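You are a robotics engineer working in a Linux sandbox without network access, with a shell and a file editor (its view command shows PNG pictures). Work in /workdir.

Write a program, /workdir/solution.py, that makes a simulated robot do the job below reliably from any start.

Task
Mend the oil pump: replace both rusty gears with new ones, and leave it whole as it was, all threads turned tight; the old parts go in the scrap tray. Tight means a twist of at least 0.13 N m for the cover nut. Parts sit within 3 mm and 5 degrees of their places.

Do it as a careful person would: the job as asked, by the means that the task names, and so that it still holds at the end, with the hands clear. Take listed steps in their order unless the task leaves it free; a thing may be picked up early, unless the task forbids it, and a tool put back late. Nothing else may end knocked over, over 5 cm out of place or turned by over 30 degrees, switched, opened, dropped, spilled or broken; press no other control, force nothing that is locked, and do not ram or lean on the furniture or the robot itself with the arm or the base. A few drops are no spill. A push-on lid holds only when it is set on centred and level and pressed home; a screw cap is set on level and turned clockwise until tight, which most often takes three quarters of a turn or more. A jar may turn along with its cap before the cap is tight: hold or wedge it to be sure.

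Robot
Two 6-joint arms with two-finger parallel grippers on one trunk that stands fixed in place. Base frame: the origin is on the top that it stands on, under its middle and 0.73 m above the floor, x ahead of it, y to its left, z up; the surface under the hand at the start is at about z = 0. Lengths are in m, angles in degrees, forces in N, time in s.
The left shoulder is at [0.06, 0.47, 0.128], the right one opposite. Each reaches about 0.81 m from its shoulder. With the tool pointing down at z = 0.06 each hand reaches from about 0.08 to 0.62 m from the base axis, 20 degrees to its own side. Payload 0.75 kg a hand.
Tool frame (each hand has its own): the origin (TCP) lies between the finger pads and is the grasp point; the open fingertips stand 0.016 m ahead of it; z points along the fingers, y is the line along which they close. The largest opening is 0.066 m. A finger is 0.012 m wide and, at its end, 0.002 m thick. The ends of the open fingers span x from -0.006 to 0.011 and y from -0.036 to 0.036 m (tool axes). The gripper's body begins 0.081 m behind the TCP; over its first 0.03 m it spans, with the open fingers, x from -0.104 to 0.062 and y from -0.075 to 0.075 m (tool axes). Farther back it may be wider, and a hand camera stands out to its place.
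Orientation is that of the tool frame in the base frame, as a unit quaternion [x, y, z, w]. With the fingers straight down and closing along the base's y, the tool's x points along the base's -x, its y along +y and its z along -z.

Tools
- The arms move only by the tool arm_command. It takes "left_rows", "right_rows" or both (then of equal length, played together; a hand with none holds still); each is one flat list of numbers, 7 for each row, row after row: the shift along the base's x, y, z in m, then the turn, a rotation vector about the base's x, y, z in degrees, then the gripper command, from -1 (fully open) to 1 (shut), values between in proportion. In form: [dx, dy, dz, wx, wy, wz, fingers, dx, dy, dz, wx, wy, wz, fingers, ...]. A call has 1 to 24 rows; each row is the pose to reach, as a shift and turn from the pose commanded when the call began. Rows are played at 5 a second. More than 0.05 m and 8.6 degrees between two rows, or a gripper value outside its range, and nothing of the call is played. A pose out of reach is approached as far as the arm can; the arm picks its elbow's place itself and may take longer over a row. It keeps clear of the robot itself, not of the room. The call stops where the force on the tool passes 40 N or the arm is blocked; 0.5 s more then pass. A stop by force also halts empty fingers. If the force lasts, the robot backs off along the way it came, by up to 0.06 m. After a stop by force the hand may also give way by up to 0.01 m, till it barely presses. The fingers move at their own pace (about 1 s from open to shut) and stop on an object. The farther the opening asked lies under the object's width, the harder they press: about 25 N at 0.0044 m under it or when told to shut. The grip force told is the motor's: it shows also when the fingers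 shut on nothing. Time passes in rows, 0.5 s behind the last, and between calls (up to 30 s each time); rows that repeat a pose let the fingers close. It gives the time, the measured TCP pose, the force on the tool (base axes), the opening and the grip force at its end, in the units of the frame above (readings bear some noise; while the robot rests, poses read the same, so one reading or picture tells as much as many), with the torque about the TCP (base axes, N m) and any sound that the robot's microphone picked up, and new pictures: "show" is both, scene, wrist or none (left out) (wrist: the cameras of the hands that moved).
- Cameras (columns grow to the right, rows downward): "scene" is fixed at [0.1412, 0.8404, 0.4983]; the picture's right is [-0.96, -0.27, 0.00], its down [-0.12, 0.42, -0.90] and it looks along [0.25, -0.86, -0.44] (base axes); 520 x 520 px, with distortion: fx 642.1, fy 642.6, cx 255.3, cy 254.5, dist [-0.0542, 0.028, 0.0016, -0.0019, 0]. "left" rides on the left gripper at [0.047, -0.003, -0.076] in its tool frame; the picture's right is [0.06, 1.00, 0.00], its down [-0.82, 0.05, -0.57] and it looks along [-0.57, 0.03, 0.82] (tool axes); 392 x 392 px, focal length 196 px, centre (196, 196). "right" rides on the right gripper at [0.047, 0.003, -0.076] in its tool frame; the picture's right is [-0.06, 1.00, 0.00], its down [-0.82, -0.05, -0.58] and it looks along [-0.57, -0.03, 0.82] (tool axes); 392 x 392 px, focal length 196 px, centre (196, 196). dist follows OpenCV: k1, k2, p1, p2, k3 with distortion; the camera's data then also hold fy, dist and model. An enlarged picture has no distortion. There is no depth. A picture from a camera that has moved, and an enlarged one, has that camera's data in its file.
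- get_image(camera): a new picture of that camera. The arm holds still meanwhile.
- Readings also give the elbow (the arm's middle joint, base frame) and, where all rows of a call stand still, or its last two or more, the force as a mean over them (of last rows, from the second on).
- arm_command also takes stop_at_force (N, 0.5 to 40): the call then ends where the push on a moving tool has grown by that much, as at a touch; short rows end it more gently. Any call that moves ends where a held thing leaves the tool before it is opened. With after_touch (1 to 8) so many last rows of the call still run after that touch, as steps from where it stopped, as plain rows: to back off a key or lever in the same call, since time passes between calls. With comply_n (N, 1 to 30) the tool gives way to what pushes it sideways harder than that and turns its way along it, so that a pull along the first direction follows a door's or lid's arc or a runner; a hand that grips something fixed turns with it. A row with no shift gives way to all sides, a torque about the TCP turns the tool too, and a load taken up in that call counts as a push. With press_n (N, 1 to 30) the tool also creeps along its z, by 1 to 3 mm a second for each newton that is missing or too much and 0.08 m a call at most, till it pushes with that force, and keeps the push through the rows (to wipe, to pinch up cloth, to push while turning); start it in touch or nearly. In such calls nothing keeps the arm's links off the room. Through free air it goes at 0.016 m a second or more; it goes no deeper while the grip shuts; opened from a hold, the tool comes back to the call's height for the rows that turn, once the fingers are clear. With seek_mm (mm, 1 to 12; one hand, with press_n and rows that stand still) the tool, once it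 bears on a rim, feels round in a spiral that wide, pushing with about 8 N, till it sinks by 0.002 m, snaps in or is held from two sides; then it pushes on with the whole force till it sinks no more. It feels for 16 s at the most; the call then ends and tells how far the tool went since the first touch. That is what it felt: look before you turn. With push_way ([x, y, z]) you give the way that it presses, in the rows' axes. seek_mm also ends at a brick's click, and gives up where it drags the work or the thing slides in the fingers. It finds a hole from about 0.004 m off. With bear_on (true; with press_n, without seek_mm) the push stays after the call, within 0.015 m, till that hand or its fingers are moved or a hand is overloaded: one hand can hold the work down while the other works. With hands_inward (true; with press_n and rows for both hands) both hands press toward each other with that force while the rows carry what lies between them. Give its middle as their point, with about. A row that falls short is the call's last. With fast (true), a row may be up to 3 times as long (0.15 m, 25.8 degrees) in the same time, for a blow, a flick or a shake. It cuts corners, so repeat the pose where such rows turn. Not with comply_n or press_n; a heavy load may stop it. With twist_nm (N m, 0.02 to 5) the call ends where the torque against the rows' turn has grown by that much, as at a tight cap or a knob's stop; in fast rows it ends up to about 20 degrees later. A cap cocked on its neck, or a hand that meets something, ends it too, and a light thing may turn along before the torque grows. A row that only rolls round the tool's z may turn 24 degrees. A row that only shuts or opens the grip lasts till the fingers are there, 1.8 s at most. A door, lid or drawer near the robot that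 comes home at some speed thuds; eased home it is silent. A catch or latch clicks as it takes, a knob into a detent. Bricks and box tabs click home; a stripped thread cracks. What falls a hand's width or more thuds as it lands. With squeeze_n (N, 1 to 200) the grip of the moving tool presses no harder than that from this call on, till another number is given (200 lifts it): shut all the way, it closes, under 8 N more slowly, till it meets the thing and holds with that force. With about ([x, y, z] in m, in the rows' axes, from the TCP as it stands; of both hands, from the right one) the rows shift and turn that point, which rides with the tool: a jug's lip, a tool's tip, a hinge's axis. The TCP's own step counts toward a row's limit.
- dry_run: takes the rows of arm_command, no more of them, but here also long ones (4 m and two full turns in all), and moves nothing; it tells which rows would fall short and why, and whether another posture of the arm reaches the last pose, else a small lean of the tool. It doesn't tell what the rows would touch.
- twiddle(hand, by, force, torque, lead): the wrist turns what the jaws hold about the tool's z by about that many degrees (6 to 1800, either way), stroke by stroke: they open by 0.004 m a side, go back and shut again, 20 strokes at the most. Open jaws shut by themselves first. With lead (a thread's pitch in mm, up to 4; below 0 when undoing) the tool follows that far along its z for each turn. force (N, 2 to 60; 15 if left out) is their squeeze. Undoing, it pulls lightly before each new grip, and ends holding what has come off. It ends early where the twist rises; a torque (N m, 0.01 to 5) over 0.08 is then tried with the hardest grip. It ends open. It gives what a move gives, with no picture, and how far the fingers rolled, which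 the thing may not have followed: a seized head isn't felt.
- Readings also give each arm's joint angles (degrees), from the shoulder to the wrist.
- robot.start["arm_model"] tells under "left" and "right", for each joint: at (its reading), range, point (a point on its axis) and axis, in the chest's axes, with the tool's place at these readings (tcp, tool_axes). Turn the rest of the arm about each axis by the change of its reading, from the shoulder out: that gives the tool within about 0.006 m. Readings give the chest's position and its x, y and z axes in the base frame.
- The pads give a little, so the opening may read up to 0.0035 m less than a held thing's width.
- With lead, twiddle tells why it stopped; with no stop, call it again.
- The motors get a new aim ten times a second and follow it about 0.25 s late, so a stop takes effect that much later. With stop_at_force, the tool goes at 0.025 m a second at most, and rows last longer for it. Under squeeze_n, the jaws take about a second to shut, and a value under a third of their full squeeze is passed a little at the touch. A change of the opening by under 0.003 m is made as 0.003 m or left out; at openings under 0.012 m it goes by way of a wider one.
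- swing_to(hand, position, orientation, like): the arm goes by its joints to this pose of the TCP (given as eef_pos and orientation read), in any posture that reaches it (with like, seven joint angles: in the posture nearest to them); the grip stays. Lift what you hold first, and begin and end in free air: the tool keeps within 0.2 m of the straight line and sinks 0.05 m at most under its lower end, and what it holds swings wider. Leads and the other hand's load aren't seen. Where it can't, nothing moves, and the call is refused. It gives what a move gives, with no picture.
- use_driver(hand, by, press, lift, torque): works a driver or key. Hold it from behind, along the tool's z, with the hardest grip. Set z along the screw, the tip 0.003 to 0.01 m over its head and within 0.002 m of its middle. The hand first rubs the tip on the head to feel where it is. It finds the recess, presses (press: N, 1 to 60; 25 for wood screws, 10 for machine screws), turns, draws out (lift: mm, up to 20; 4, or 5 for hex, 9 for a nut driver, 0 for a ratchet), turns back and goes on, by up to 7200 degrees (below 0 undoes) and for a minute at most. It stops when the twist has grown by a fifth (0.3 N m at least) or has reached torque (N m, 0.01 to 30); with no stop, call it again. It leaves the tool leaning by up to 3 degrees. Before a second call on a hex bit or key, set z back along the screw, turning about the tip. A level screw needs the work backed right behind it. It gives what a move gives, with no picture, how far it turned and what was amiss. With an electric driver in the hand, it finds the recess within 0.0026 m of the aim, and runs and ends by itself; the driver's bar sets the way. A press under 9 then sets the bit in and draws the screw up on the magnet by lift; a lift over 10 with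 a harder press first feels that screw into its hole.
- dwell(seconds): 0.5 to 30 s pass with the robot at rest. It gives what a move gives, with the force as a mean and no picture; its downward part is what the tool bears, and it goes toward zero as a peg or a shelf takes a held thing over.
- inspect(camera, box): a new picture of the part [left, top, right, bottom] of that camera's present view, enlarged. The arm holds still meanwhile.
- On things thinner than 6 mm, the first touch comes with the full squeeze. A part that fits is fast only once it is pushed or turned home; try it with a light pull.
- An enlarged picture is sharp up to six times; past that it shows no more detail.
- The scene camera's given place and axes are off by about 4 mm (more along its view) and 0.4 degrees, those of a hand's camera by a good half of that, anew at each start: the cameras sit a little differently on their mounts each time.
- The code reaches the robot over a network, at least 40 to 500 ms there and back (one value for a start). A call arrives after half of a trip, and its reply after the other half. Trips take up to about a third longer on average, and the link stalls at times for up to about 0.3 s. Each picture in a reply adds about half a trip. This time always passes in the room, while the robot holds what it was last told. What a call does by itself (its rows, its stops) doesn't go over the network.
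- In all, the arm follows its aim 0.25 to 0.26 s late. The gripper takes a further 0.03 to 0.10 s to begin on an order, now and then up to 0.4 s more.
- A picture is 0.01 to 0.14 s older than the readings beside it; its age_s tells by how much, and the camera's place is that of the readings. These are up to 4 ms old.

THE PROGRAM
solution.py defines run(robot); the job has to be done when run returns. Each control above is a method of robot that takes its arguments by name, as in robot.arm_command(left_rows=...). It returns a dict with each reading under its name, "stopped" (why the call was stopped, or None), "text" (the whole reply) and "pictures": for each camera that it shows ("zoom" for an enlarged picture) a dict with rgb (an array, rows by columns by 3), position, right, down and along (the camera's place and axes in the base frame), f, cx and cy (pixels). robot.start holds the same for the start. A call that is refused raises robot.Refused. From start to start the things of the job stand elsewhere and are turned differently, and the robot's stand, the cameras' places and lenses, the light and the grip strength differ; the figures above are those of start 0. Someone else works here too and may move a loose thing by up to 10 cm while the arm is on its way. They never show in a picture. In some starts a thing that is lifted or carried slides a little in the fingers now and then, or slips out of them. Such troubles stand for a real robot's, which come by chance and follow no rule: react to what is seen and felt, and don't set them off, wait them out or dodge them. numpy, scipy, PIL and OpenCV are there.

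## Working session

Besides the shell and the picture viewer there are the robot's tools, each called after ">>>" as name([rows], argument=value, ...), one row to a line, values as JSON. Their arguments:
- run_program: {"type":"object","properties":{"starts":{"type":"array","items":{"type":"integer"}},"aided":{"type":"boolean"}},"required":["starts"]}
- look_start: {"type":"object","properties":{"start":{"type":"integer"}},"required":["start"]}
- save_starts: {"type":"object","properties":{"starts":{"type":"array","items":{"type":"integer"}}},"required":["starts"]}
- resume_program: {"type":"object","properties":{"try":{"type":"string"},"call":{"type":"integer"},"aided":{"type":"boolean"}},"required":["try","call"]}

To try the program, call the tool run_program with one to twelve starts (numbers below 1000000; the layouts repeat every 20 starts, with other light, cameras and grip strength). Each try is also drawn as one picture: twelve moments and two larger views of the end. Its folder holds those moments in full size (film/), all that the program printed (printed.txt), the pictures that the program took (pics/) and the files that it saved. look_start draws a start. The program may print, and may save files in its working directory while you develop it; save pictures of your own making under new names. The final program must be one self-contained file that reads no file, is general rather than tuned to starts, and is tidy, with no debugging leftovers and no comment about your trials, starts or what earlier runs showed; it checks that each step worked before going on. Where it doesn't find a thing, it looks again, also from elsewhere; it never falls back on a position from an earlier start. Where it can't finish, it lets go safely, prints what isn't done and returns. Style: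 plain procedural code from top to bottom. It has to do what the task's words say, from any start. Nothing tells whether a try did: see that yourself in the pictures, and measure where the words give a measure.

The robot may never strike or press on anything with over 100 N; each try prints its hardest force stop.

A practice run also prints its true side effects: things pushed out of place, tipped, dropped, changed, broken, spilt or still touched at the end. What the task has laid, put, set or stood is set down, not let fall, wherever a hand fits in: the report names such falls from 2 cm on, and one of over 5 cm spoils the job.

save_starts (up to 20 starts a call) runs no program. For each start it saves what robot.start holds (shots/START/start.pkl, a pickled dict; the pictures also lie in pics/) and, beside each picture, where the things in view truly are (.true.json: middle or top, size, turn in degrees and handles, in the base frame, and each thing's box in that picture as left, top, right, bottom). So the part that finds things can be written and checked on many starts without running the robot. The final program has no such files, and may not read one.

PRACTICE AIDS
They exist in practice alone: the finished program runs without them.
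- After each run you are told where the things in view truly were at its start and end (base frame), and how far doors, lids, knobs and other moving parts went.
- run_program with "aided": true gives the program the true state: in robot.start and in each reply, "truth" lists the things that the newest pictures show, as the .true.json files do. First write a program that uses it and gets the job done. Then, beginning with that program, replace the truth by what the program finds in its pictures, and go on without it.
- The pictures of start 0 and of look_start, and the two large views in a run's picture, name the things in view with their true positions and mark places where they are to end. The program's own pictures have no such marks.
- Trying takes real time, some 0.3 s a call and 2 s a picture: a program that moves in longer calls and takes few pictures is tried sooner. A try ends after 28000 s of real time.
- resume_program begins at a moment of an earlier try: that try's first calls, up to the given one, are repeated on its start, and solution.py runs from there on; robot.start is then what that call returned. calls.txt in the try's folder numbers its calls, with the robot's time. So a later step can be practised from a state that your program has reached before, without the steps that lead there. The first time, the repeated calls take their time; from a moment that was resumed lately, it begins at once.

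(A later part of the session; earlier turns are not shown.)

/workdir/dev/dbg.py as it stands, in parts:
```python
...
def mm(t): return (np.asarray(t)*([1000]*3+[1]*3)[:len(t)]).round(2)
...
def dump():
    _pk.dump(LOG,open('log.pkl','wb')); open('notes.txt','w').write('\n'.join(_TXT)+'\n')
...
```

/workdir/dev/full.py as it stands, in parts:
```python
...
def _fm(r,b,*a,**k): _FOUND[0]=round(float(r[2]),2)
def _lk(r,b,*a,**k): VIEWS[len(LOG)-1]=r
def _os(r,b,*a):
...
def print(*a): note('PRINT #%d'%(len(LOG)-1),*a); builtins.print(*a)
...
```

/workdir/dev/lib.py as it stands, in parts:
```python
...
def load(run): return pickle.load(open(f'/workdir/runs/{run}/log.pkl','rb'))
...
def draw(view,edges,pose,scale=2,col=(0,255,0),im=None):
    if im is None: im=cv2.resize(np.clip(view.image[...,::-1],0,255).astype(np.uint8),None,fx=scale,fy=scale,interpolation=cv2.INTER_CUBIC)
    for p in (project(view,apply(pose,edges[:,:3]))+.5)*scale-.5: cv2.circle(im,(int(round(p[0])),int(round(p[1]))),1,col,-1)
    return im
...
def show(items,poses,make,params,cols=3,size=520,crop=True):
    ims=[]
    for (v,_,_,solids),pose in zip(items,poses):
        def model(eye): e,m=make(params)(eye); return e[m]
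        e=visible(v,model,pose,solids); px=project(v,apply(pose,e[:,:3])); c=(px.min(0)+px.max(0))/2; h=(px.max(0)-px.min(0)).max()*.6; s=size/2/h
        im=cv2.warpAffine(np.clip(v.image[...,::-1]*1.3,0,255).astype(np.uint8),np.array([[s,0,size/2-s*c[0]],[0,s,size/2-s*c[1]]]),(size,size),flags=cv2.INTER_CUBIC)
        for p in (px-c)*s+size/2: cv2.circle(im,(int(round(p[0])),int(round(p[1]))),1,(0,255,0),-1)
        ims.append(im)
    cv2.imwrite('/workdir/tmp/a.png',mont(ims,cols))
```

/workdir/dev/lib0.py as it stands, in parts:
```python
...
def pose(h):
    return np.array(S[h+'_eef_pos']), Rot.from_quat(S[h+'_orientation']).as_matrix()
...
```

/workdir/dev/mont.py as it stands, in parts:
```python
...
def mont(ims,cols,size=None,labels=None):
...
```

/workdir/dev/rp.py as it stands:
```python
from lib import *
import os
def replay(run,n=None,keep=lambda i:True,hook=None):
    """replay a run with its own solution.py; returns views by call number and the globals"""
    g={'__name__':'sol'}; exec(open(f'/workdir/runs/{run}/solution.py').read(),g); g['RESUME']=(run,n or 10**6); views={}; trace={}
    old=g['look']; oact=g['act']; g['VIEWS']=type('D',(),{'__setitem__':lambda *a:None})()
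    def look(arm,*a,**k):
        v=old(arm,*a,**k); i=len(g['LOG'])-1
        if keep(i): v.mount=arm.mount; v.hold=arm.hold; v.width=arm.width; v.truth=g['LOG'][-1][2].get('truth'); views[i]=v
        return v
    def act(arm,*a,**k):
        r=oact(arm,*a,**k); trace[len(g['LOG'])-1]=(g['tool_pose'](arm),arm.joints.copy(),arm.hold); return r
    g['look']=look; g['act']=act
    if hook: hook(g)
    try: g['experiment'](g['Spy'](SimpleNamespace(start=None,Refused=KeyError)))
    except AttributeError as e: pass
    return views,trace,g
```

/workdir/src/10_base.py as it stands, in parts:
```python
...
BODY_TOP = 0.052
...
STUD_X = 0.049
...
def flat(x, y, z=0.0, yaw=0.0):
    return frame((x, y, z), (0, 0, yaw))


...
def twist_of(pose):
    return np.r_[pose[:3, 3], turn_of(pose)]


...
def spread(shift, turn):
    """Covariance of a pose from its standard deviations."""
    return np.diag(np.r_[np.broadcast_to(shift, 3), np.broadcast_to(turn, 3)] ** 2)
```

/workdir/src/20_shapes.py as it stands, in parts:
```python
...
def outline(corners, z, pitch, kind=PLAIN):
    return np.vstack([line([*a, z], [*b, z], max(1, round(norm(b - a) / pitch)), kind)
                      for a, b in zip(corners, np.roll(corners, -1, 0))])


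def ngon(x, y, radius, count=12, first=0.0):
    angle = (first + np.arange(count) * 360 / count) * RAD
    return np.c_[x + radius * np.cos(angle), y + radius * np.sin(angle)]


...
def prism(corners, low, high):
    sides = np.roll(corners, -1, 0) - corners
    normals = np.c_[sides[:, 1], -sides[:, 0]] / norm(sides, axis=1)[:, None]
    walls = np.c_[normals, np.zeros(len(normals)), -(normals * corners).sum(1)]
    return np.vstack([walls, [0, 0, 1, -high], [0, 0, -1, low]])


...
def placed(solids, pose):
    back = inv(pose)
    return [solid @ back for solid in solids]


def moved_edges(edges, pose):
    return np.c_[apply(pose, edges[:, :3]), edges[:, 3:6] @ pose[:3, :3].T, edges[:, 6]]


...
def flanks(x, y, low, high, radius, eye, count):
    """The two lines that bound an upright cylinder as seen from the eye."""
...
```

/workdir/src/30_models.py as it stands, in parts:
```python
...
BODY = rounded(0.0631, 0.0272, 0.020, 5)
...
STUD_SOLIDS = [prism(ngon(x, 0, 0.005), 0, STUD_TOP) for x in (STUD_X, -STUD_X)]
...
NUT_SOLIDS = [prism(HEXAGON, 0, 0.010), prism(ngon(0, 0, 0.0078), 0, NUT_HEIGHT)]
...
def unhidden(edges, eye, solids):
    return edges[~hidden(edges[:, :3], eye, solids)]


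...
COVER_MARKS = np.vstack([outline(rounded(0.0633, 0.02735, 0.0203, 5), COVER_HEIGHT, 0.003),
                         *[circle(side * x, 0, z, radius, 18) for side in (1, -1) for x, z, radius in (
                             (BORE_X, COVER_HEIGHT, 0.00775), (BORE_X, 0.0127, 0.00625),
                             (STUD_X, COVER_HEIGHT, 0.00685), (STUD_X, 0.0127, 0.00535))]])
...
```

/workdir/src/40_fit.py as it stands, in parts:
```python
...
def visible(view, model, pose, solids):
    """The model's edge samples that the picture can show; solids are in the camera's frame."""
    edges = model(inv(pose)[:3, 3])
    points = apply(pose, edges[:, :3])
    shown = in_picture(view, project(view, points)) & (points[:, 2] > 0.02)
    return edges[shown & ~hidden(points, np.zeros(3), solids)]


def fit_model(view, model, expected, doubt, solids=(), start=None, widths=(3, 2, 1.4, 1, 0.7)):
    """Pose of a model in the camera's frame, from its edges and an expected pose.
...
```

```bash
cd /workdir && sed -i 's/^def _lk(r,b,\*a,\*\*k): VIEWS\[len(LOG)-1\]=r/def _lk(r,b,*a,**k): pass/' dev/full.py && grep -n "=====" runs/015_start56/notes.txt && awk '/===== .* fit_nut/{c++} c>=2' runs/015_start56/notes.txt | cut -c1-175 | head -70
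```

```text
43:===== 40 put_aside nut
74:===== 101 put_aside nut
106:===== 170 put_aside cover
122:===== 190 scrap gear
140:===== 216 scrap gear
157:===== 236 fit_gear gear
193:===== 314 fit_gear gear
228:===== 394 fit_cover cover
251:===== 443 fit_nut nut
289:===== 511 fit_nut nut
===== 511 fit_nut nut
#511 t881 choose_grip left 90 0 
#512 t887 fly r (443.5 -0.0 289.0) h110 lean2 q[7, -26, 104, 1, 104, -26] miss [-1.4 -0.4 -7.4  1.9 -0.4 -1.6] calls 1 
#516 t900 fly l (-41.5 108.8 111.1) h-90 lean1 q[63, 24, 79, -2, 77, -109] miss [-2.  -2.7 -0.8 -0.4  0.8  0.1] calls 4 
#517 t900 recognise nut True 0.8 (-42.8 105.8 0.0 y179.7 t0.2) ERR [-1.4 -1.  -0. ] y-1 tilt 0 
#519 t904 recognise nut True 0.81 (-41.8 105.8 -0.0 y-179.6 t0.3) ERR [-0.4 -1.  -0.1] y-1 tilt 0 
#521 t907 settle True calls 2 miss [-0.8 -0.8 -1.  -0.3  0.2  0. ] 
#522 t908 take_hold l (-41.1 106.9 21.5) h-90 lean0 q[63, 31, 86, -2, 64, -108] w16.1 F[-0.5, 0.3, 0.2] M[0.07, 0.06, -0.01] 
#524 t911 measure_hold True 0.83 change [0.8 0.9 0.2 0.1 0.6 0.4] (-40.3 106.4 90.8 y179.9 t0.4) ERR [-1.  -1.1  0.8] y-0 tilt 0 
#524 t911 lift l (-40.4 106.6 112.4) h-90 lean0 q[63, 25, 78, -2, 78, -108] w16.1 F[2.1, -2.8, -1.0] M[0.07, 0.09, 0.03] 
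#525 t916 fly l (-49.6 -1.2 114.4) h0 lean1 q[76, 20, 85, -2, 77, -5] miss [ 0.2  1.   1.2  0.3 -0.7  0.4] calls 1 
#526 t916 measure_hold True 0.82 change [ 0.4  0.   0.9 -0.3  1.9 -0.4] (-49.7 -1.4 92.1 y-89.9 t2.5) ERR [-1.4 -0.5  1.1] y0 tilt 2 
#527 t916 sight_pump True 0.77 moved [-0.6  0.1 -0.6 -0.  -0.2 -0. ] 
#529 t919 measure_hold True 0.8 change [ 0.  -0.  -0.  -0.   0.   0.1] (-47.7 0.3 84.5 y-90.0 t0.5) ERR [-1.8  0.6  0.4] y-0 tilt 0 
#530 t919 sight_pump True 0.77 moved [-0.3 -0.2 -0.   0.  -0.   0. ] 
#538 t931 settle False calls 8 miss [ 0.1 -0.1 -0.2  0.5 -0.2 -0. ] 
#540 t934 lower above 4.6 calls 2 miss [-3.4 -0.6 -4.6  0.1  0.8 -0.1] w16.1 F[1.1, -2.4, 7.5] M[-0.02, 0.08, 0.02] 
#542 t936 measure_hold True 0.81 change [ 0.9 -0.  -0.4  0.   5.  -0. ] (-48.5 -0.8 84.3 y-89.8 t5.0) ERR [-2.1 -0.6  1.3] y0 tilt 5 
#543 t936 sight_pump True 0.78 moved [-0.1  0.2 -0.2 -0.  -0.1 -0. ] 
#551 t948 settle False calls 8 miss [-0.4 -0.2  0.2  0.7  0.1 -0.4] 
#552 t950 lower above 5.6 calls 1 miss [-2.5 -0.8 -5.6  0.   0.7 -0. ] w16.1 F[-0.2, -3.4, 1.3] M[0.13, -0.02, 0.0] 
#554 t951 measure_hold True 0.8 change [ 0.1 -0.  -0.2  0.   0.4 -0.1] (-47.1 0.2 86.1 y-89.9 t0.2) ERR [-2.3 -0.4  1. ] y0 tilt 0 
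#555 t951 sight_pump True 0.77 moved [-0.1 -0.   0.  -0.  -0.  -0. ] 
#556 t954 settle True calls 1 miss [-0.7  0.1 -0.6  0.2 -0.4 -0.1] 
#558 t957 lower above 5.4 calls 2 miss [-3.4 -0.4 -5.4  0.   0.9  0. ] w16.1 F[0.1, -2.2, 3.9] M[-0.24, 0.06, 0.02] 
#560 t959 measure_hold True 0.79 change [ 0.7  0.  -0.4 -0.2  3.9  0. ] (-49.9 -0.4 84.2 y-90.0 t3.9) ERR [-1.6 -0.6  1.1] y0 tilt 4 
#561 t959 sight_pump True 0.78 moved [-0.2  0.1 -0.2  0.1  0.   0. ] 
#563 t962 settle True calls 2 miss [-0.4 -0.2 -0.3  0.2 -0.4 -0.1] 
#564 t964 lower above 5.7 calls 1 miss [-2.1 -0.5 -5.7  0.1  0.5  0.1] w16.1 F[0.9, -6.5, 4.0] M[0.24, 0.01, -0.01] 
#566 t966 measure_hold True 0.78 change [ 0.1  0.  -0.  -0.2  0.3  0.1] (-48.2 -0.1 84.2 y-90.2 t0.2) ERR [-1.3 -0.   1.1] y-0 tilt 0 
#567 t966 sight_pump True 0.78 moved [-0.3 -0.  -0.1  0.   0.   0. ] 
#575 t977 settle False calls 8 miss [ 0.1 -0.2  0.6  0.1 -0.8 -0.2] 
#577 t981 lower above 2.5 calls 2 miss [-1.4 -0.4 -2.6  0.   0.6 -0.1] w16.1 F[-0.4, 1.5, 6.7] M[0.26, 0.01, 0.02] 
#579 t982 measure_hold True 0.76 change [ 1.4  0.  -0.8  0.2  7.2  0. ] (-50.6 -1.2 84.4 y-90.0 t7.1) ERR [-2.8 -0.2  1.3] y0 tilt 7 
#580 t982 sight_pump True 0.78 moved [ 0.  -0.2 -0.3  0.  -0.   0. ] 
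#582 t986 settle True calls 2 miss [ 0.3 -0.2 -0.   0.2 -0.2  0.1] 
#583 t988 lower above 5.8 calls 1 miss [-3.  -0.  -5.8 -0.   0.8  0. ] w16.1 F[0.6, -5.7, 4.8] M[0.2, 0.02, -0.02] 
#585 t990 measure_hold True 0.76 change [ 0.1 -0.  -0.1  0.1  0.4  0. ] (-49.6 -0.3 84.1 y-90.1 t0.4) ERR [-2.6 -0.2  1. ] y-0 tilt 0 
#586 t990 sight_pump True 0.76 moved [-0.1  0.5 -0.2  0.1  0.   0.1] 
#594 t1001 settle False calls 8 miss [-0.4 -0.6 -0.1  0.1  0.4  0.2] 
#595 t1003 lower above 5.8 calls 1 miss [-0.2 -0.9 -5.8 -0.1  0.5  0. ] w16.1 F[0.2, 5.0, 0.9] M[-0.23, 0.03, 0.02] 
#597 t1005 measure_hold True 0.76 change [ 0.  -0.  -0.   0.   0.1 -0. ] (-49.5 -0.2 84.3 y-89.9 t0.2) ERR [-2.6 -0.1  1.3] y0 tilt 0 
#598 t1005 sight_pump True 0.76 moved [-0.2 -0.3 -0.1  0.  -0.   0. ] 
#600 t1008 settle True calls 2 miss [ 0.5 -0.1  0.2 -0.1 -0.3 -0. ] 
#601 t1010 lower above 5.6 calls 1 miss [-2.5 -0.  -5.6 -0.   0.7  0. ] w16.1 F[2.1, -6.7, 4.1] M[0.17, 0.14, 0.0] 
#603 t1012 measure_hold True 0.75 change [ 0.1  0.  -0.1 -0.   0.7  0.1] (-50.1 0.5 82.9 y-90.1 t0.9) ERR [-2.3 -0.7  0.8] y-0 tilt 1 
#604 t1012 sight_pump True 0.75 moved [-0.1  0.  -0.3  0.  -0.   0. ] 
#606 t1015 settle True calls 2 miss [-0.7  0.3  0.3  0.  -1.1 -0.2] 
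#608 t1019 lower above 0.7 calls 2 miss [-0.2  1.2 -0.7 -0.   0.3  0.1] w16.1 F[-1.8, 4.5, 8.2] M[0.05, -0.08, -0.05] 
#609 t1023 stroke -143 z74.4 l (-56.2 -0.6 95.1) h-144 lean21 q[75, 8, 109, 0, 43, -149] w17.3 F[-2.6, 4.4, 9.6] M[0.42, 0.07, 0.04] 
#612 t1030 settle True calls 2 miss [ 0.2 -0.4 -0.8  0.3  1.   0.2] 
#614 t1036 stroke -302 z73.2 l (-49.1 1.2 94.7) h-144 lean1 q[76, 21, 88, -2, 71, -149] w16.1 F[2.2, -6.9, 3.8] M[0.29, 0.04, 0.03] 
#619 t1045 settle True calls 4 miss [-0.5 -0.1  0.6  0.2  0.6 -0.2] 
#621 t1050 stroke -302 z71.9 l (-49.5 0.9 91.9) h-144 lean1 q[76, 21, 88, -2, 72, -149] w16.1 F[2.9, -8.1, 3.4] M[0.28, -0.05, -0.02] 
#623 t1056 settle True calls 1 miss [-0.5 -0.9  0.2  0.6  0.6  0.1] 
#625 t1061 stroke -300 z70.7 l (-49.1 1.1 91.3) h-144 lean0 q[76, 21, 88, -1, 72, -149] w16.1 F[1.1, -5.0, 1.1] M[0.27, -0.15, -0.01] 
#627 t1066 settle True calls 1 miss [ 1.2 -0.5  1.5  1.   0.1 -0.1] 
#629 t1072 stroke -301 z69.4 l (-50.1 0.5 88.8) h-144 lean0 q[76, 21, 88, -1, 72, -149] w16.1 F[2.6, -6.5, 3.6] M[0.34, -0.05, 0.02] 
#631 t1077 settle True calls 1 miss [ 0.3  0.3  1.2  1.2 -0.   0.2] 
#633 t1083 stroke -301 z68.2 l (-49.1 1.3 87.3) h-143 lean1 q[76, 21, 89, -1, 71, -149] w16.1 F[2.1, -8.3, 1.8] M[0.2, -0.05, -0.03] 
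#635 t1088 settle True calls 1 miss [ 1.1 -0.5  1.1  0.1 -0.2 -0.2] 
#637 t1093 stroke -302 z66.9 l (-49.9 0.3 86.6) h-145 lean1 q[76, 22, 88, -2, 72, -149] w16.1 F[2.4, -7.7, 3.1] M[0.25, -0.01, 0.03] 
#639 t1099 settle True calls 1 miss [ 0.5  0.6  1.2  0.3 -0.2  0.2] 
# 642 STOPPED stopped in row 24 (left hand): the torque grew by the amount asked; the commanded pose is now the measured one
# 642 arm_command stopped in row 24 (left hand): the torque grew by the amount asked; the commanded pose is now the measured one
#642 t1111 stroke -300 z66.0 l (-50.2 0.4 84.3) h-64 lean1 q[76, 22, 88, -2, 72, -69] w16.1 F[-0.8, 1.0, 0.2] M[0.1, -0.03, -0.2] 
#643 t1112 stroke -3 z66.0 l (-50.2 0.4 84.3) h-64 lean1 q[76, 22, 88, -2, 72, -69] w16.1 F[0.3, -3.0, 1.2] M[-0.05, -0.15, 0.12] 
#644 t1114 stroke -3 z66.0 l (-50.3 0.4 84.3) h-67 lean1 q[76, 22, 88, -2, 72, -72] w16.3 F[0.6, -2.1, -0.4] M[-0.11, -0.11, 0.22] 
#645 t1115 stroke -3 z66.0 l (-50.3 0.4 84.2) h-70 lean1 q[76, 22, 88, -2, 72, -74] w16.3 F[0.2, -4.8, 1.4] M[-0.16, -0.13, 0.33] 
#649 t1119 sight_pump True 0.76 moved [ 0.5  1.  -0.2  0.1 -0.2  0.1] 
```

```bash
cd /workdir/dev && cat > g1.py <<'E'
from lib import *
L=load('015_start56')
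print([t for t in L[0][2]['truth'] if 'pump' in t['name'] or 'nut' in t['name']])
last=None
for i,(n,kw,r) in enumerate(L):
    if n=='inspect':
        for t in r['truth']:
            if t['name']=='oil pump':
                s=(tuple(t.get('centre',t.get('top'))),t.get('yaw'))
                if s!=last: print(i,s); last=s
for i in (526,529,542,554,560,597,603,649):
    print(i,[(t['name'],t.get('centre'),t.get('yaw'),t.get('tilt')) for t in L[i][2]['truth'] if 'nut' in t['name'] or 'cover' in t['name']])
for i in range(605,612): print(i,L[i][0],np.array(L[i][1].get('left_rows',[0]*7)).reshape(-1,7)[[0,-1]].round(4).tolist(),L[i][2].get('left_joint angles'))
E
python3 g1.py
```

```text
[{'name': 'pump cover', 'centre': [0.177, -0.01, 0.059], 'size': [0.126, 0.054, 0.014], 'yaw': -79.0, 'tilt': 0, 'foot_top_z': [0.052, 0.066]}, {'name': 'cover nut', 'centre': [0.168, 0.038, 0.072], 'size': [0.017, 0.02, 0.011], 'yaw': -79.0, 'tilt': 0, 'foot_top_z': [0.066, 0.077]}, {'name': 'cover nut', 'centre': [0.187, -0.058, 0.072], 'size': [0.017, 0.02, 0.011], 'yaw': -79.0, 'tilt': 0, 'foot_top_z': [0.066, 0.077]}]
526 [('pump cover', [0.178, -0.01, 0.059], -79.0, 0), ('cover nut', [0.167, 0.037, 0.097], -169.0, 2), ('cover nut', [0.187, -0.058, 0.072], -84.0, 0)]
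529 [('pump cover', [0.178, -0.01, 0.059], -79.0, 0), ('cover nut', [0.168, 0.035, 0.09], -169.0, 0), ('cover nut', [0.187, -0.058, 0.072], -84.0, 0)]
542 [('pump cover', [0.178, -0.01, 0.059], -79.0, 0), ('cover nut', [0.168, 0.035, 0.089], -169.0, 5), ('cover nut', [0.187, -0.058, 0.072], -84.0, 0)]
554 [('pump cover', [0.178, -0.01, 0.059], -79.0, 0), ('cover nut', [0.169, 0.034, 0.091], -169.0, 0), ('cover nut', [0.187, -0.058, 0.072], -84.0, 0)]
560 [('pump cover', [0.178, -0.01, 0.059], -79.0, 0), ('cover nut', [0.168, 0.037, 0.089], -169.0, 4), ('cover nut', [0.187, -0.058, 0.072], -84.0, 0)]
597 [('pump cover', [0.178, -0.01, 0.059], -79.0, 0), ('cover nut', [0.168, 0.036, 0.089], -169.0, 0), ('cover nut', [0.187, -0.058, 0.072], -84.0, 0)]
603 [('pump cover', [0.178, -0.01, 0.059], -79.0, 0), ('cover nut', [0.169, 0.037, 0.088], -169.0, 1), ('cover nut', [0.187, -0.058, 0.072], -84.0, 0)]
649 [('pump cover', [0.178, -0.01, 0.059], -79.0, 0), ('cover nut', [0.168, 0.038, 0.072], -176.0, 0), ('cover nut', [0.187, -0.058, 0.072], -84.0, 0)]
605 arm_command [[0.0018, 0.0031, -0.0026, 0.6475, 0.2323, 0.2837, 1.0], [0.001, 0.0023, -0.0024, 0.4835, 0.1876, 0.15, 1.0]] [75.1, 9.2, 0.0, 105.5, 0.2, 48.0, -6.7]
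606 arm_command [[-0.0014, 0.0001, 0.0064, -0.5664, -0.1618, -0.1298, 1.0], [-0.0003, -0.0, 0.0015, -0.0923, -0.0379, 0.0064, 1.0]] [75.3, 9.1, 0.0, 105.5, 0.2, 48.0, -6.4]
607 arm_command [[0.0001, 0.0016, -0.0048, -0.1995, 0.1167, 0.0847, 1.0], [0.0001, 0.0004, -0.0074, -1.0625, -0.1663, -0.1159, 1.0]] [75.2, 8.8, 0.0, 107.4, 0.6, 45.1, -7.0]
608 arm_command [[-0.0007, 0.0017, -0.0081, 0.737, 0.1404, -0.1622, 1.0], [0.0001, -0.0001, -0.0056, -0.006, -0.002, -0.0058, 1.0]] [75.3, 9.0, 0.0, 107.7, 0.5, 44.6, -7.0]
609 arm_command [[0.0, 0.0, 0.0, 0.0, 0.0, 0.0, 1.0], [0.0, 0.0, -0.0006, 11.5865, -48.6697, -133.8941, 1.0]] [75.5, 8.5, 0.0, 108.8, 0.2, 43.2, -149.2]
610 arm_command [[0.0, 0.0, 0.0, 0.0, 0.0, 0.0, 0.0606], [0.0, 0.0, 0.0, 4.8637, -20.43, -56.2046, 0.0606]] [74.8, 9.0, 0.0, 108.8, 1.7, 42.3, 148.6]
611 arm_command [[0.0, -0.003, -0.0009, 1.6216, 0.718, -0.4104, 0.0606], [0.0005, -0.0059, 0.007, 19.3042, 3.6459, 0.9858, 0.0606]] [75.8, 20.0, 0.0, 88.6, -0.8, 71.4, 152.0]
```

```bash
cd /workdir/dev && cat > g2.py <<'E'
from rp import *
ids=(527,529,530,554,555,598)
views,trace,g=replay('015_start56',600,keep=lambda i:i in ids)
ims=[]
for i in ids:
    v=views[i]; T=trace[max(k for k in trace if k<=i)]
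    back=inv(v.pose)
    e=visible(v,closed_pump_edges,back,v.fingers)
    im=draw(v,e,back,1.3)
    print(i,v.image.shape,v.focal, mm(v.mount[:3,3]))
    ims.append(im)
cv2.imwrite('/workdir/tmp/a.png',mont(ims,3))
pickle.dump({i:{k:x for k,x in vars(v).items() if k!='tensors'} for i,v in views.items()},open('/workdir/tmp/v56.pkl','wb'))
E
time python3 g2.py
```

```text
527 (392, 392, 3) 258.9 [ 50.86  -2.21 -78.77]
529 (392, 392, 3) 946.1 [ 50.86  -2.21 -78.77]
530 (392, 392, 3) 258.9 [ 50.86  -2.21 -78.77]
554 (392, 392, 3) 946.1 [ 50.86  -2.21 -78.77]
555 (392, 392, 3) 258.9 [ 50.86  -2.21 -78.77]
598 (392, 392, 3) 258.9 [ 50.86  -2.21 -78.77]
real	0m58.864s
user	0m59.561s
sys	0m4.141s
```

View /workdir/tmp/a.png

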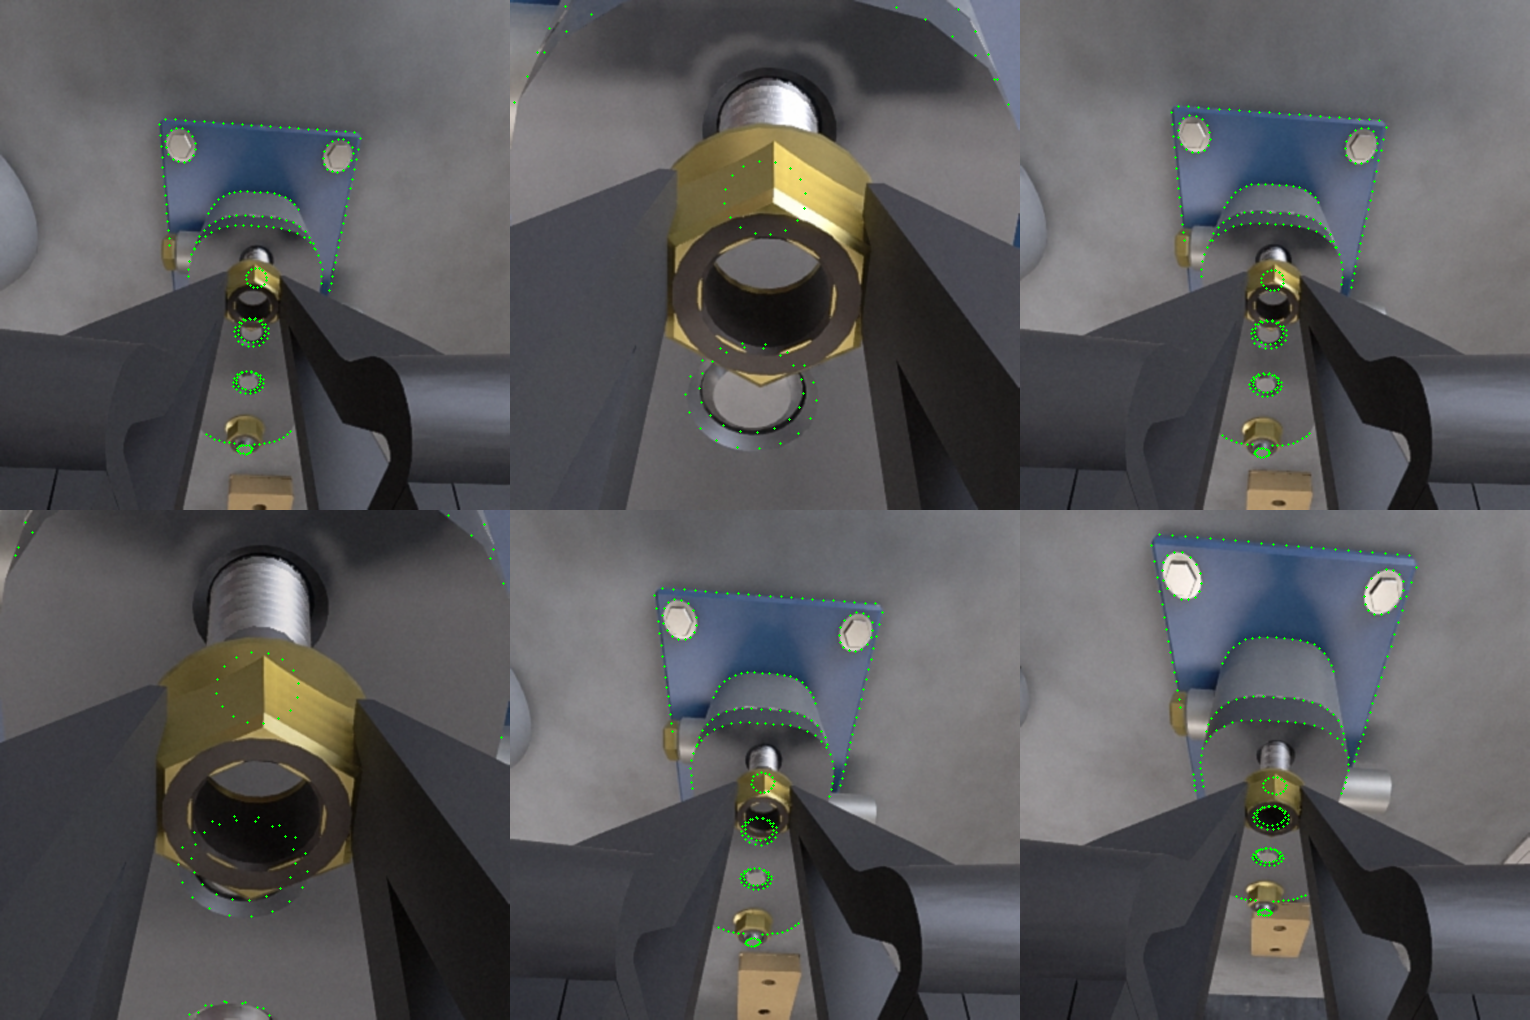

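```bash
cd /workdir/dev && cat > g3.py <<'E'
from lib import *
V={i:SimpleNamespace(**d,tensors={}) for i,d in pickle.load(open('/workdir/tmp/v56.pkl','rb')).items()}
ims=[]
def local_edges(eye):
    top=moved_edges(COVER_MARKS,flat(0,0,BODY_TOP))
    return np.vstack([unhidden(top,eye,STUD_SOLIDS),flanks(-STUD_X,0,0.066,0.075,0.005,eye,12),outline(BODY,BODY_TOP,0.003)])
for i,j in ((529,530),(554,555)):
    v=V[i]; w=V[j]
    exp=inv(v.mount)@v.hold
    p,c,f=fit_model(v,nut_edges,exp,spread(0.01,5),v.fingers,None,(4,3,2,1.4,1))
    print(i,f,'nut in cam',mm(twist_of(p)),'hold',mm(twist_of(v.mount@p)),'sd',mm(np.sqrt(np.diag(c))))
    print(' nut in pump (by wide pic)',mm(twist_of(w.pose@p)))
    sol=v.fingers+placed(NUT_SOLIDS+[prism(ngon(0,0,.011),0,.002)],p)
    q,c,f=fit_model(v,local_edges,inv(w.pose),spread(0.005,0.3),sol,None,(4,3,2,1.4,1))
    print(' local',f,mm(twist_of(inv(q)@p)),mm(np.sqrt(np.diag(c))))
    im=draw(v,visible(v,nut_edges,p,v.fingers),p,2); im=draw(v,visible(v,local_edges,inv(w.pose),sol),inv(w.pose),2,(0,0,255),im); im=draw(v,visible(v,local_edges,q,sol),q,2,(255,255,0),im); ims.append(im)
    print([ (t['name'],t.get('box')) for t in v.truth])
cv2.imwrite('/workdir/tmp/a.png',mont(ims,2))
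E
time python3 g3.py
```

```text
529 0.8010229193227408 nut in cam [ -0.63 -16.35 112.14  -5.03 169.59  56.72] hold [  -0.03    0.1    22.46  126.43 -126.29   -2.35] sd [0.08 0.12 0.17 0.28 0.42 0.4 ]
 nut in pump (by wide pic) [-47.99   0.12  84.4   -0.56  -0.01 -90.02]
 local 0.6313503641473913 [-47.83   0.11  84.61  -0.86   0.36 -90.03] [0.24 0.24 0.14 0.2  0.17 0.1 ]
[('bright gear', None), ('pump cover', None), ('cover nut', None), ('cover nut', None), ('rusty gear', None), ('w scrap', None), ('scrap tray', None), ('leaflet', None), ('gear board', None)]
554 0.8045737926158915 nut in cam [ -0.58 -16.87 111.08  -4.89 166.9   64.62] hold [   1.01    0.08   21.89  123.53 -123.66   -8.13] sd [0.08 0.14 0.16 0.27 0.39 0.4 ]
 nut in pump (by wide pic) [-47.12   0.14  86.14  -0.22   0.08 -89.93]
 local 0.6433237713953841 [-46.55   0.15  85.42  -0.33   0.15 -89.9 ] [0.24 0.21 0.13 0.18 0.14 0.1 ]
[('bright gear', None), ('bright gear', None), ('pump cover', None), ('cover nut', None), ('cover nut', None), ('rusty gear', None), ('w scrap', None), ('scrap tray', None), ('leaflet', None), ('gear board', None)]
real	0m0.496s
user	0m0.631s
sys	0m0.043s
```

View /workdir/tmp/a.png

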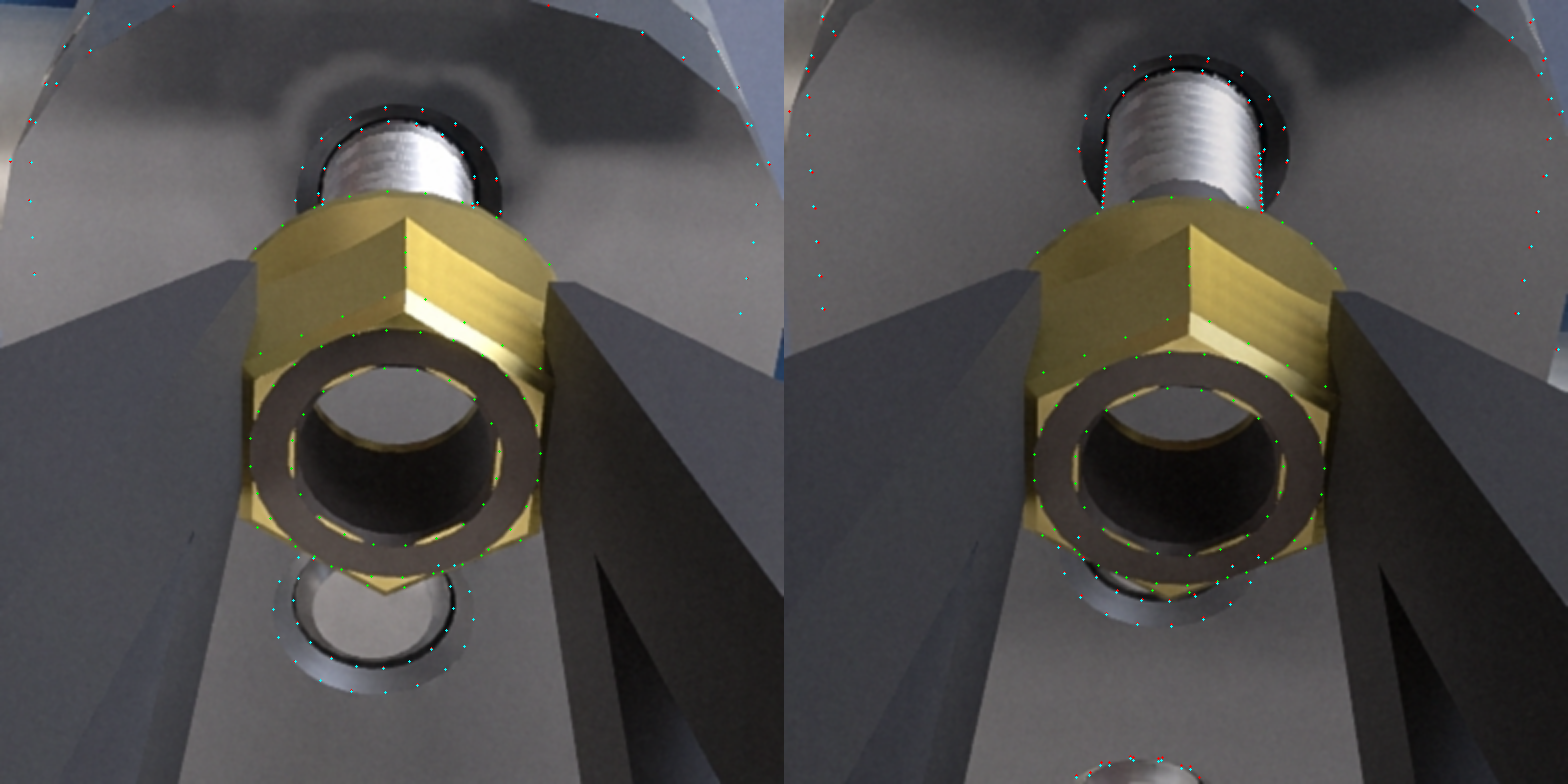

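```bash
cd /workdir && for r in 014_start6 015_start42 015_start56 015_start45; do echo $r; grep -B1 "attempt DONE" runs/$r/notes.txt | grep recognise | tail -5 | cut -c1-130; awk '/===== .* fit_nut/{c++} c>=1' runs/$r/notes.txt | grep -A3 -B0 "measure_hold" | grep -E "measure_hold|lower" | cut -c1-140 | head -9; done
```

```text
014_start6
#248 t431 recognise gear True 0.74 (-15.7 0.1 12.6 y0.2 t0.3) ERR [ 0.7 -0.7  0.6] y0 tilt 0 
#277 t467 recognise gear True 0.83 (14.8 -0.0 12.1 y18.2 t0.1) ERR [-0.4 -0.1  0.1] y0 tilt 0 
#309 t506 recognise cover True 0.78 (-0.0 0.0 52.1 y0.1 t0.4) ERR [1.  0.2 0.1] y0 tilt 0 
#363 t610 recognise nut True 0.81 (49.5 -0.2 66.5 y-5.5 t0.4) ERR [ 1.2 -1.   0.4] y0 tilt 0 
#443 t753 recognise nut True 0.81 (-49.2 -0.1 67.1 y-4.9 t0.1) ERR [ 0.2 -0.3  1. ] y0 tilt 0 
#317 t516 measure_hold True 0.81 change [-0.  -1.2  0.   0.4  0.2  0.1] (27.1 108.0 91.9 y0.5 t0.8) ERR [ 2.  -0.7  0.9] y-1 tilt 0 
#319 t518 measure_hold True 0.8 change [ 0.   0.  -0.2 -0.1 -0.1 -0. ] (46.4 0.6 93.6 y0.1 t0.4) ERR [ 0.2 -0.8  0.6] y0 tilt 0 
#322 t520 measure_hold True 0.81 change [ 0.2  0.1 -0.2 -0.4  0.3 -0.2] (48.7 -0.3 84.9 y0.2 t0.4) ERR [ 1.3 -0.9  0.8] y0 tilt 1 
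#325 t523 lower above 0.3 calls 2 miss [-0.9 -0.2 -0.3 -0.  -0.  -0. ] w16.1 F[-2.5, -5.6, 15.1] M[-0.19, 0.03, 0.02] 
#376 t630 measure_hold True 0.81 change [ 0.4  0.6 -0.4 -0.4  0.2 -0.7] (-2.5 -105.7 93.6 y-58.9 t0.8) ERR [-0.2 -0.2  0.5] y0 tilt 1 
#378 t634 measure_hold True 0.8 change [-0.3 -0.1  0.4  0.8 -0.3  0.2] (-50.8 -1.5 93.9 y0.2 t0.9) ERR [ 0.5 -0.5 -0.2] y0 tilt 1 
#381 t636 measure_hold True 0.81 change [-0.   0.  -0.  -0.1 -0.2 -0.1] (-50.7 -1.6 86.1 y0.3 t0.4) ERR [ 0.6 -0.5  0.1] y-1 tilt 1 
#387 t642 lower above 6.7 calls 1 miss [ 1.9  0.8 -6.7 -0.2 -0.6 -0.1] w16.1 F[-2.1, -4.4, 1.2] M[0.09, 0.0, -0.01] 
#389 t644 measure_hold True 0.81 change [ 0.1  0.   1.8 -0.3  1.9  0.1] (-50.9 0.4 84.4 y0.0 t2.0) ERR [0.4 0.4 0.3] y0 tilt 3 
015_start42
#271 t516 recognise gear True 0.76 (-15.8 0.2 12.4 y35.7 t0.3) ERR [-0.4 -0.4  0.4] y1 tilt 0 
#313 t579 recognise gear True 0.77 (15.0 0.2 12.3 y-17.7 t0.1) ERR [-0.4 -0.3  0.3] y0 tilt 0 
#352 t640 recognise cover True 0.79 (-0.1 0.1 52.1 y-0.0 t1.0) ERR [ 0.9 -0.2  0.1] y-0 tilt 0 
#412 t775 recognise nut True 0.81 (49.8 -0.5 66.6 y-1.8 t0.6) ERR [ 0.6 -0.5  0.6] y0 tilt 0 
#499 t948 recognise nut True 0.8 (-48.6 0.3 67.1 y145.5 t0.7) ERR [0.7 0.3 1. ] y0 tilt 0 
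#362 t660 measure_hold True 0.82 change [ 0.3  0.6  0.1  0.1 -0.2  0.1] (119.0 -88.2 93.4 y0.1 t0.9) ERR [-1.2  0.1  1.3] y0 tilt 0 
#364 t663 measure_hold True 0.83 change [-0.1  0.   0.1 -0.2 -0.1 -0.1] (48.4 -1.0 93.1 y-0.1 t0.1) ERR [-0.6  0.   1. ] y1 tilt 1 
#367 t665 measure_hold True 0.83 change [ 0.1  0.  -0.1 -0.1  0.2 -0. ] (49.0 -0.5 84.7 y-0.1 t0.3) ERR [1.  0.4 0.6] y1 tilt 1 
#370 t670 lower above 0.5 calls 2 miss [-0.2 -0.2 -0.5 -0.2  0.1  0. ] w16.2 F[-0.1, -3.3, 10.1] M[0.0, 0.06, 0.01] 
#426 t802 measure_hold True 0.83 change [ 0.4  0.3 -0.4 -0.1  0.6 -0.2] (-136.6 2.1 93.1 y119.8 t0.4) ERR [ 0.  -1.7  1.1] y1 tilt 0 
#430 t810 measure_hold True 0.81 change [-0.  -0.   0.  -0.   0.1 -0.1] (-50.0 -0.3 94.8 y150.4 t0.3) ERR [ 0.3 -0.6  0.8] y0 tilt 0 
#433 t813 measure_hold True 0.82 change [-0.   0.1  0.  -0.4  0.  -0.1] (-48.2 -1.3 85.2 y150.0 t0.2) ERR [ 0.1 -1.2  0.2] y1 tilt 1 
#444 t829 lower above 0.8 calls 2 miss [ 0.1  0.3 -0.8  0.4  0.1 -0.1] w16.2 F[-0.8, 2.3, 9.1] M[0.1, 0.02, -0.01] 
015_start56
#314 t549 recognise gear True 0.75 (-15.6 0.1 12.9 y1.5 t0.5) ERR [-0.3 -0.8  0.9] y-1 tilt 0 
#394 t668 recognise gear True 0.81 (14.9 0.2 12.2 y162.0 t0.1) ERR [-0.3  0.1  0.2] y0 tilt 0 
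#443 t743 recognise cover True 0.78 (0.0 0.1 52.1 y0.1 t0.4) ERR [-0.1 -0.9  0.1] y0 tilt 0 
#511 t881 recognise nut True 0.79 (48.7 -0.1 66.9 y-4.6 t0.1) ERR [-0.4 -0.8  0.8] y0 tilt 0 
#650 t1119 recognise nut True 0.82 (-49.6 0.5 66.6 y-97.0 t0.1) ERR [-0.8  0.1  0.6] y0 tilt 0 
#451 t756 measure_hold True 0.8 change [ 0.4 -0.4 -0.1 -0.1 -0.  -0.1] (105.1 -88.3 93.8 y-60.2 t0.4) ERR [-1.1 -0.4  1.7] y-0 tilt 0 
#453 t760 measure_hold True 0.78 change [-0.1 -0.   0.3  0.2  0.   0.1] (50.1 -0.5 94.6 y-0.2 t0.8) ERR [ 0.1 -1.   0.5] y-0 tilt 1 
#456 t763 measure_hold True 0.79 change [ 0.  -0.  -0.1 -0.1 -0.2  0.1] (48.7 -0.2 85.9 y0.1 t0.6) ERR [-0.3 -0.9  0.8] y0 tilt 0 
#467 t778 lower above 0.5 calls 2 miss [-1.1 -0.4 -0.5 -0.4  0.1  0.2] w16.1 F[-1.0, -1.6, 10.0] M[0.02, -0.05, 0.03] 
#524 t911 measure_hold True 0.83 change [0.8 0.9 0.2 0.1 0.6 0.4] (-40.3 106.4 90.8 y179.9 t0.4) ERR [-1.  -1.1  0.8] y-0 tilt 0 
#526 t916 measure_hold True 0.82 change [ 0.4  0.   0.9 -0.3  1.9 -0.4] (-49.7 -1.4 92.1 y-89.9 t2.5) ERR [-1.4 -0.5  1.1] y0 tilt 2 
#529 t919 measure_hold True 0.8 change [ 0.  -0.  -0.  -0.   0.   0.1] (-47.7 0.3 84.5 y-90.0 t0.5) ERR [-1.8  0.6  0.4] y-0 tilt 0 
#540 t934 lower above 4.6 calls 2 miss [-3.4 -0.6 -4.6  0.1  0.8 -0.1] w16.1 F[1.1, -2.4, 7.5] M[-0.02, 0.08, 0.02] 
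#542 t936 measure_hold True 0.81 change [ 0.9 -0.  -0.4  0.   5.  -0. ] (-48.5 -0.8 84.3 y-89.8 t5.0) ERR [-2.1 -0.6  1.3] y0 tilt 5 
015_start45
#236 t421 recognise gear True 0.75 (-296.7 36.2 4.0 y46.0 t0.1) ERR [0.9 2.4 0. ] y0 tilt 0 
#263 t458 recognise gear True 0.79 (-15.6 -0.4 12.9 y-0.6 t0.2) ERR [-0.7 -0.1  0.9] y-1 tilt 0 
#334 t560 recognise gear True 0.77 (15.0 0.1 12.6 y19.2 t0.2) ERR [ 0.1 -0.2  0.6] y-1 tilt 0 
#368 t607 recognise cover True 0.79 (-0.1 0.1 52.0 y0.0 t0.4) ERR [-0.  -0.9  0. ] y0 tilt 0 
#437 t748 recognise nut True 0.83 (49.2 -0.7 66.7 y102.5 t0.7) ERR [ 0.2 -1.6  0.6] y-1 tilt 0 
#377 t621 measure_hold True 0.81 change [-0.1 -0.5  0.1 -0.3 -0.3 -0.2] (118.3 -86.4 92.0 y120.2 t0.7) ERR [-1.1 -0.4  1. ] y0 tilt 0 
#379 t624 measure_hold True 0.82 change [-0.   0.   0.  -0.2 -0.  -0.2] (50.6 -0.3 96.7 y120.3 t0.2) ERR [-0.4 -0.2  0.6] y0 tilt 0 
#382 t627 measure_hold True 0.83 change [-0.1 -0.1  0.1  0.3 -0.2  0.2] (49.0 2.0 85.1 y119.6 t0.5) ERR [ 0.1 -0.9  0.1] y-0 tilt 1 
#388 t635 lower above 2.6 calls 2 miss [ 0.6 -0.1 -2.6 -0.2 -0.3 -0.2] w16.3 F[-0.9, -2.1, 9.2] M[-0.02, 0.03, -0.03] 
#390 t637 measure_hold True 0.82 change [ 0.4  0.  -0.1 -0.3  2.1  0. ] (50.1 0.3 83.4 y120.0 t2.0) ERR [-0.1 -0.4 -0.6] y-0 tilt 3 
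#396 t646 lower above 0.0 calls 2 miss [-0.8  0.5 -0.  -0.   0.   0.1] w16.3 F[-2.8, -3.8, 10.6] M[-0.1, 0.0, 0.04] 
#452 t773 measure_hold True 0.81 change [ 0.1  1.6 -0.2  0.3 -0.1 -0.1] (-49.4 -106.3 90.0 y179.7 t0.2) ERR [-0.2 -0.4  1. ] y-0 tilt 1 
#454 t776 measure_hold True 0.8 change [ 0.1  0.  -0.  -0.3  0.4  0.1] (-51.7 -1.4 93.7 y149.6 t0.8) ERR [ 0.3 -0.4  0.6] y-0 tilt 1 
#457 t778 measure_hold True 0.81 change [-0.   0.  -0.  -0.1 -0.1  0. ] (-51.2 0.1 85.4 y150.0 t0.5) ERR [-0.1 -1.1  0.3] y-1 tilt 1 
```

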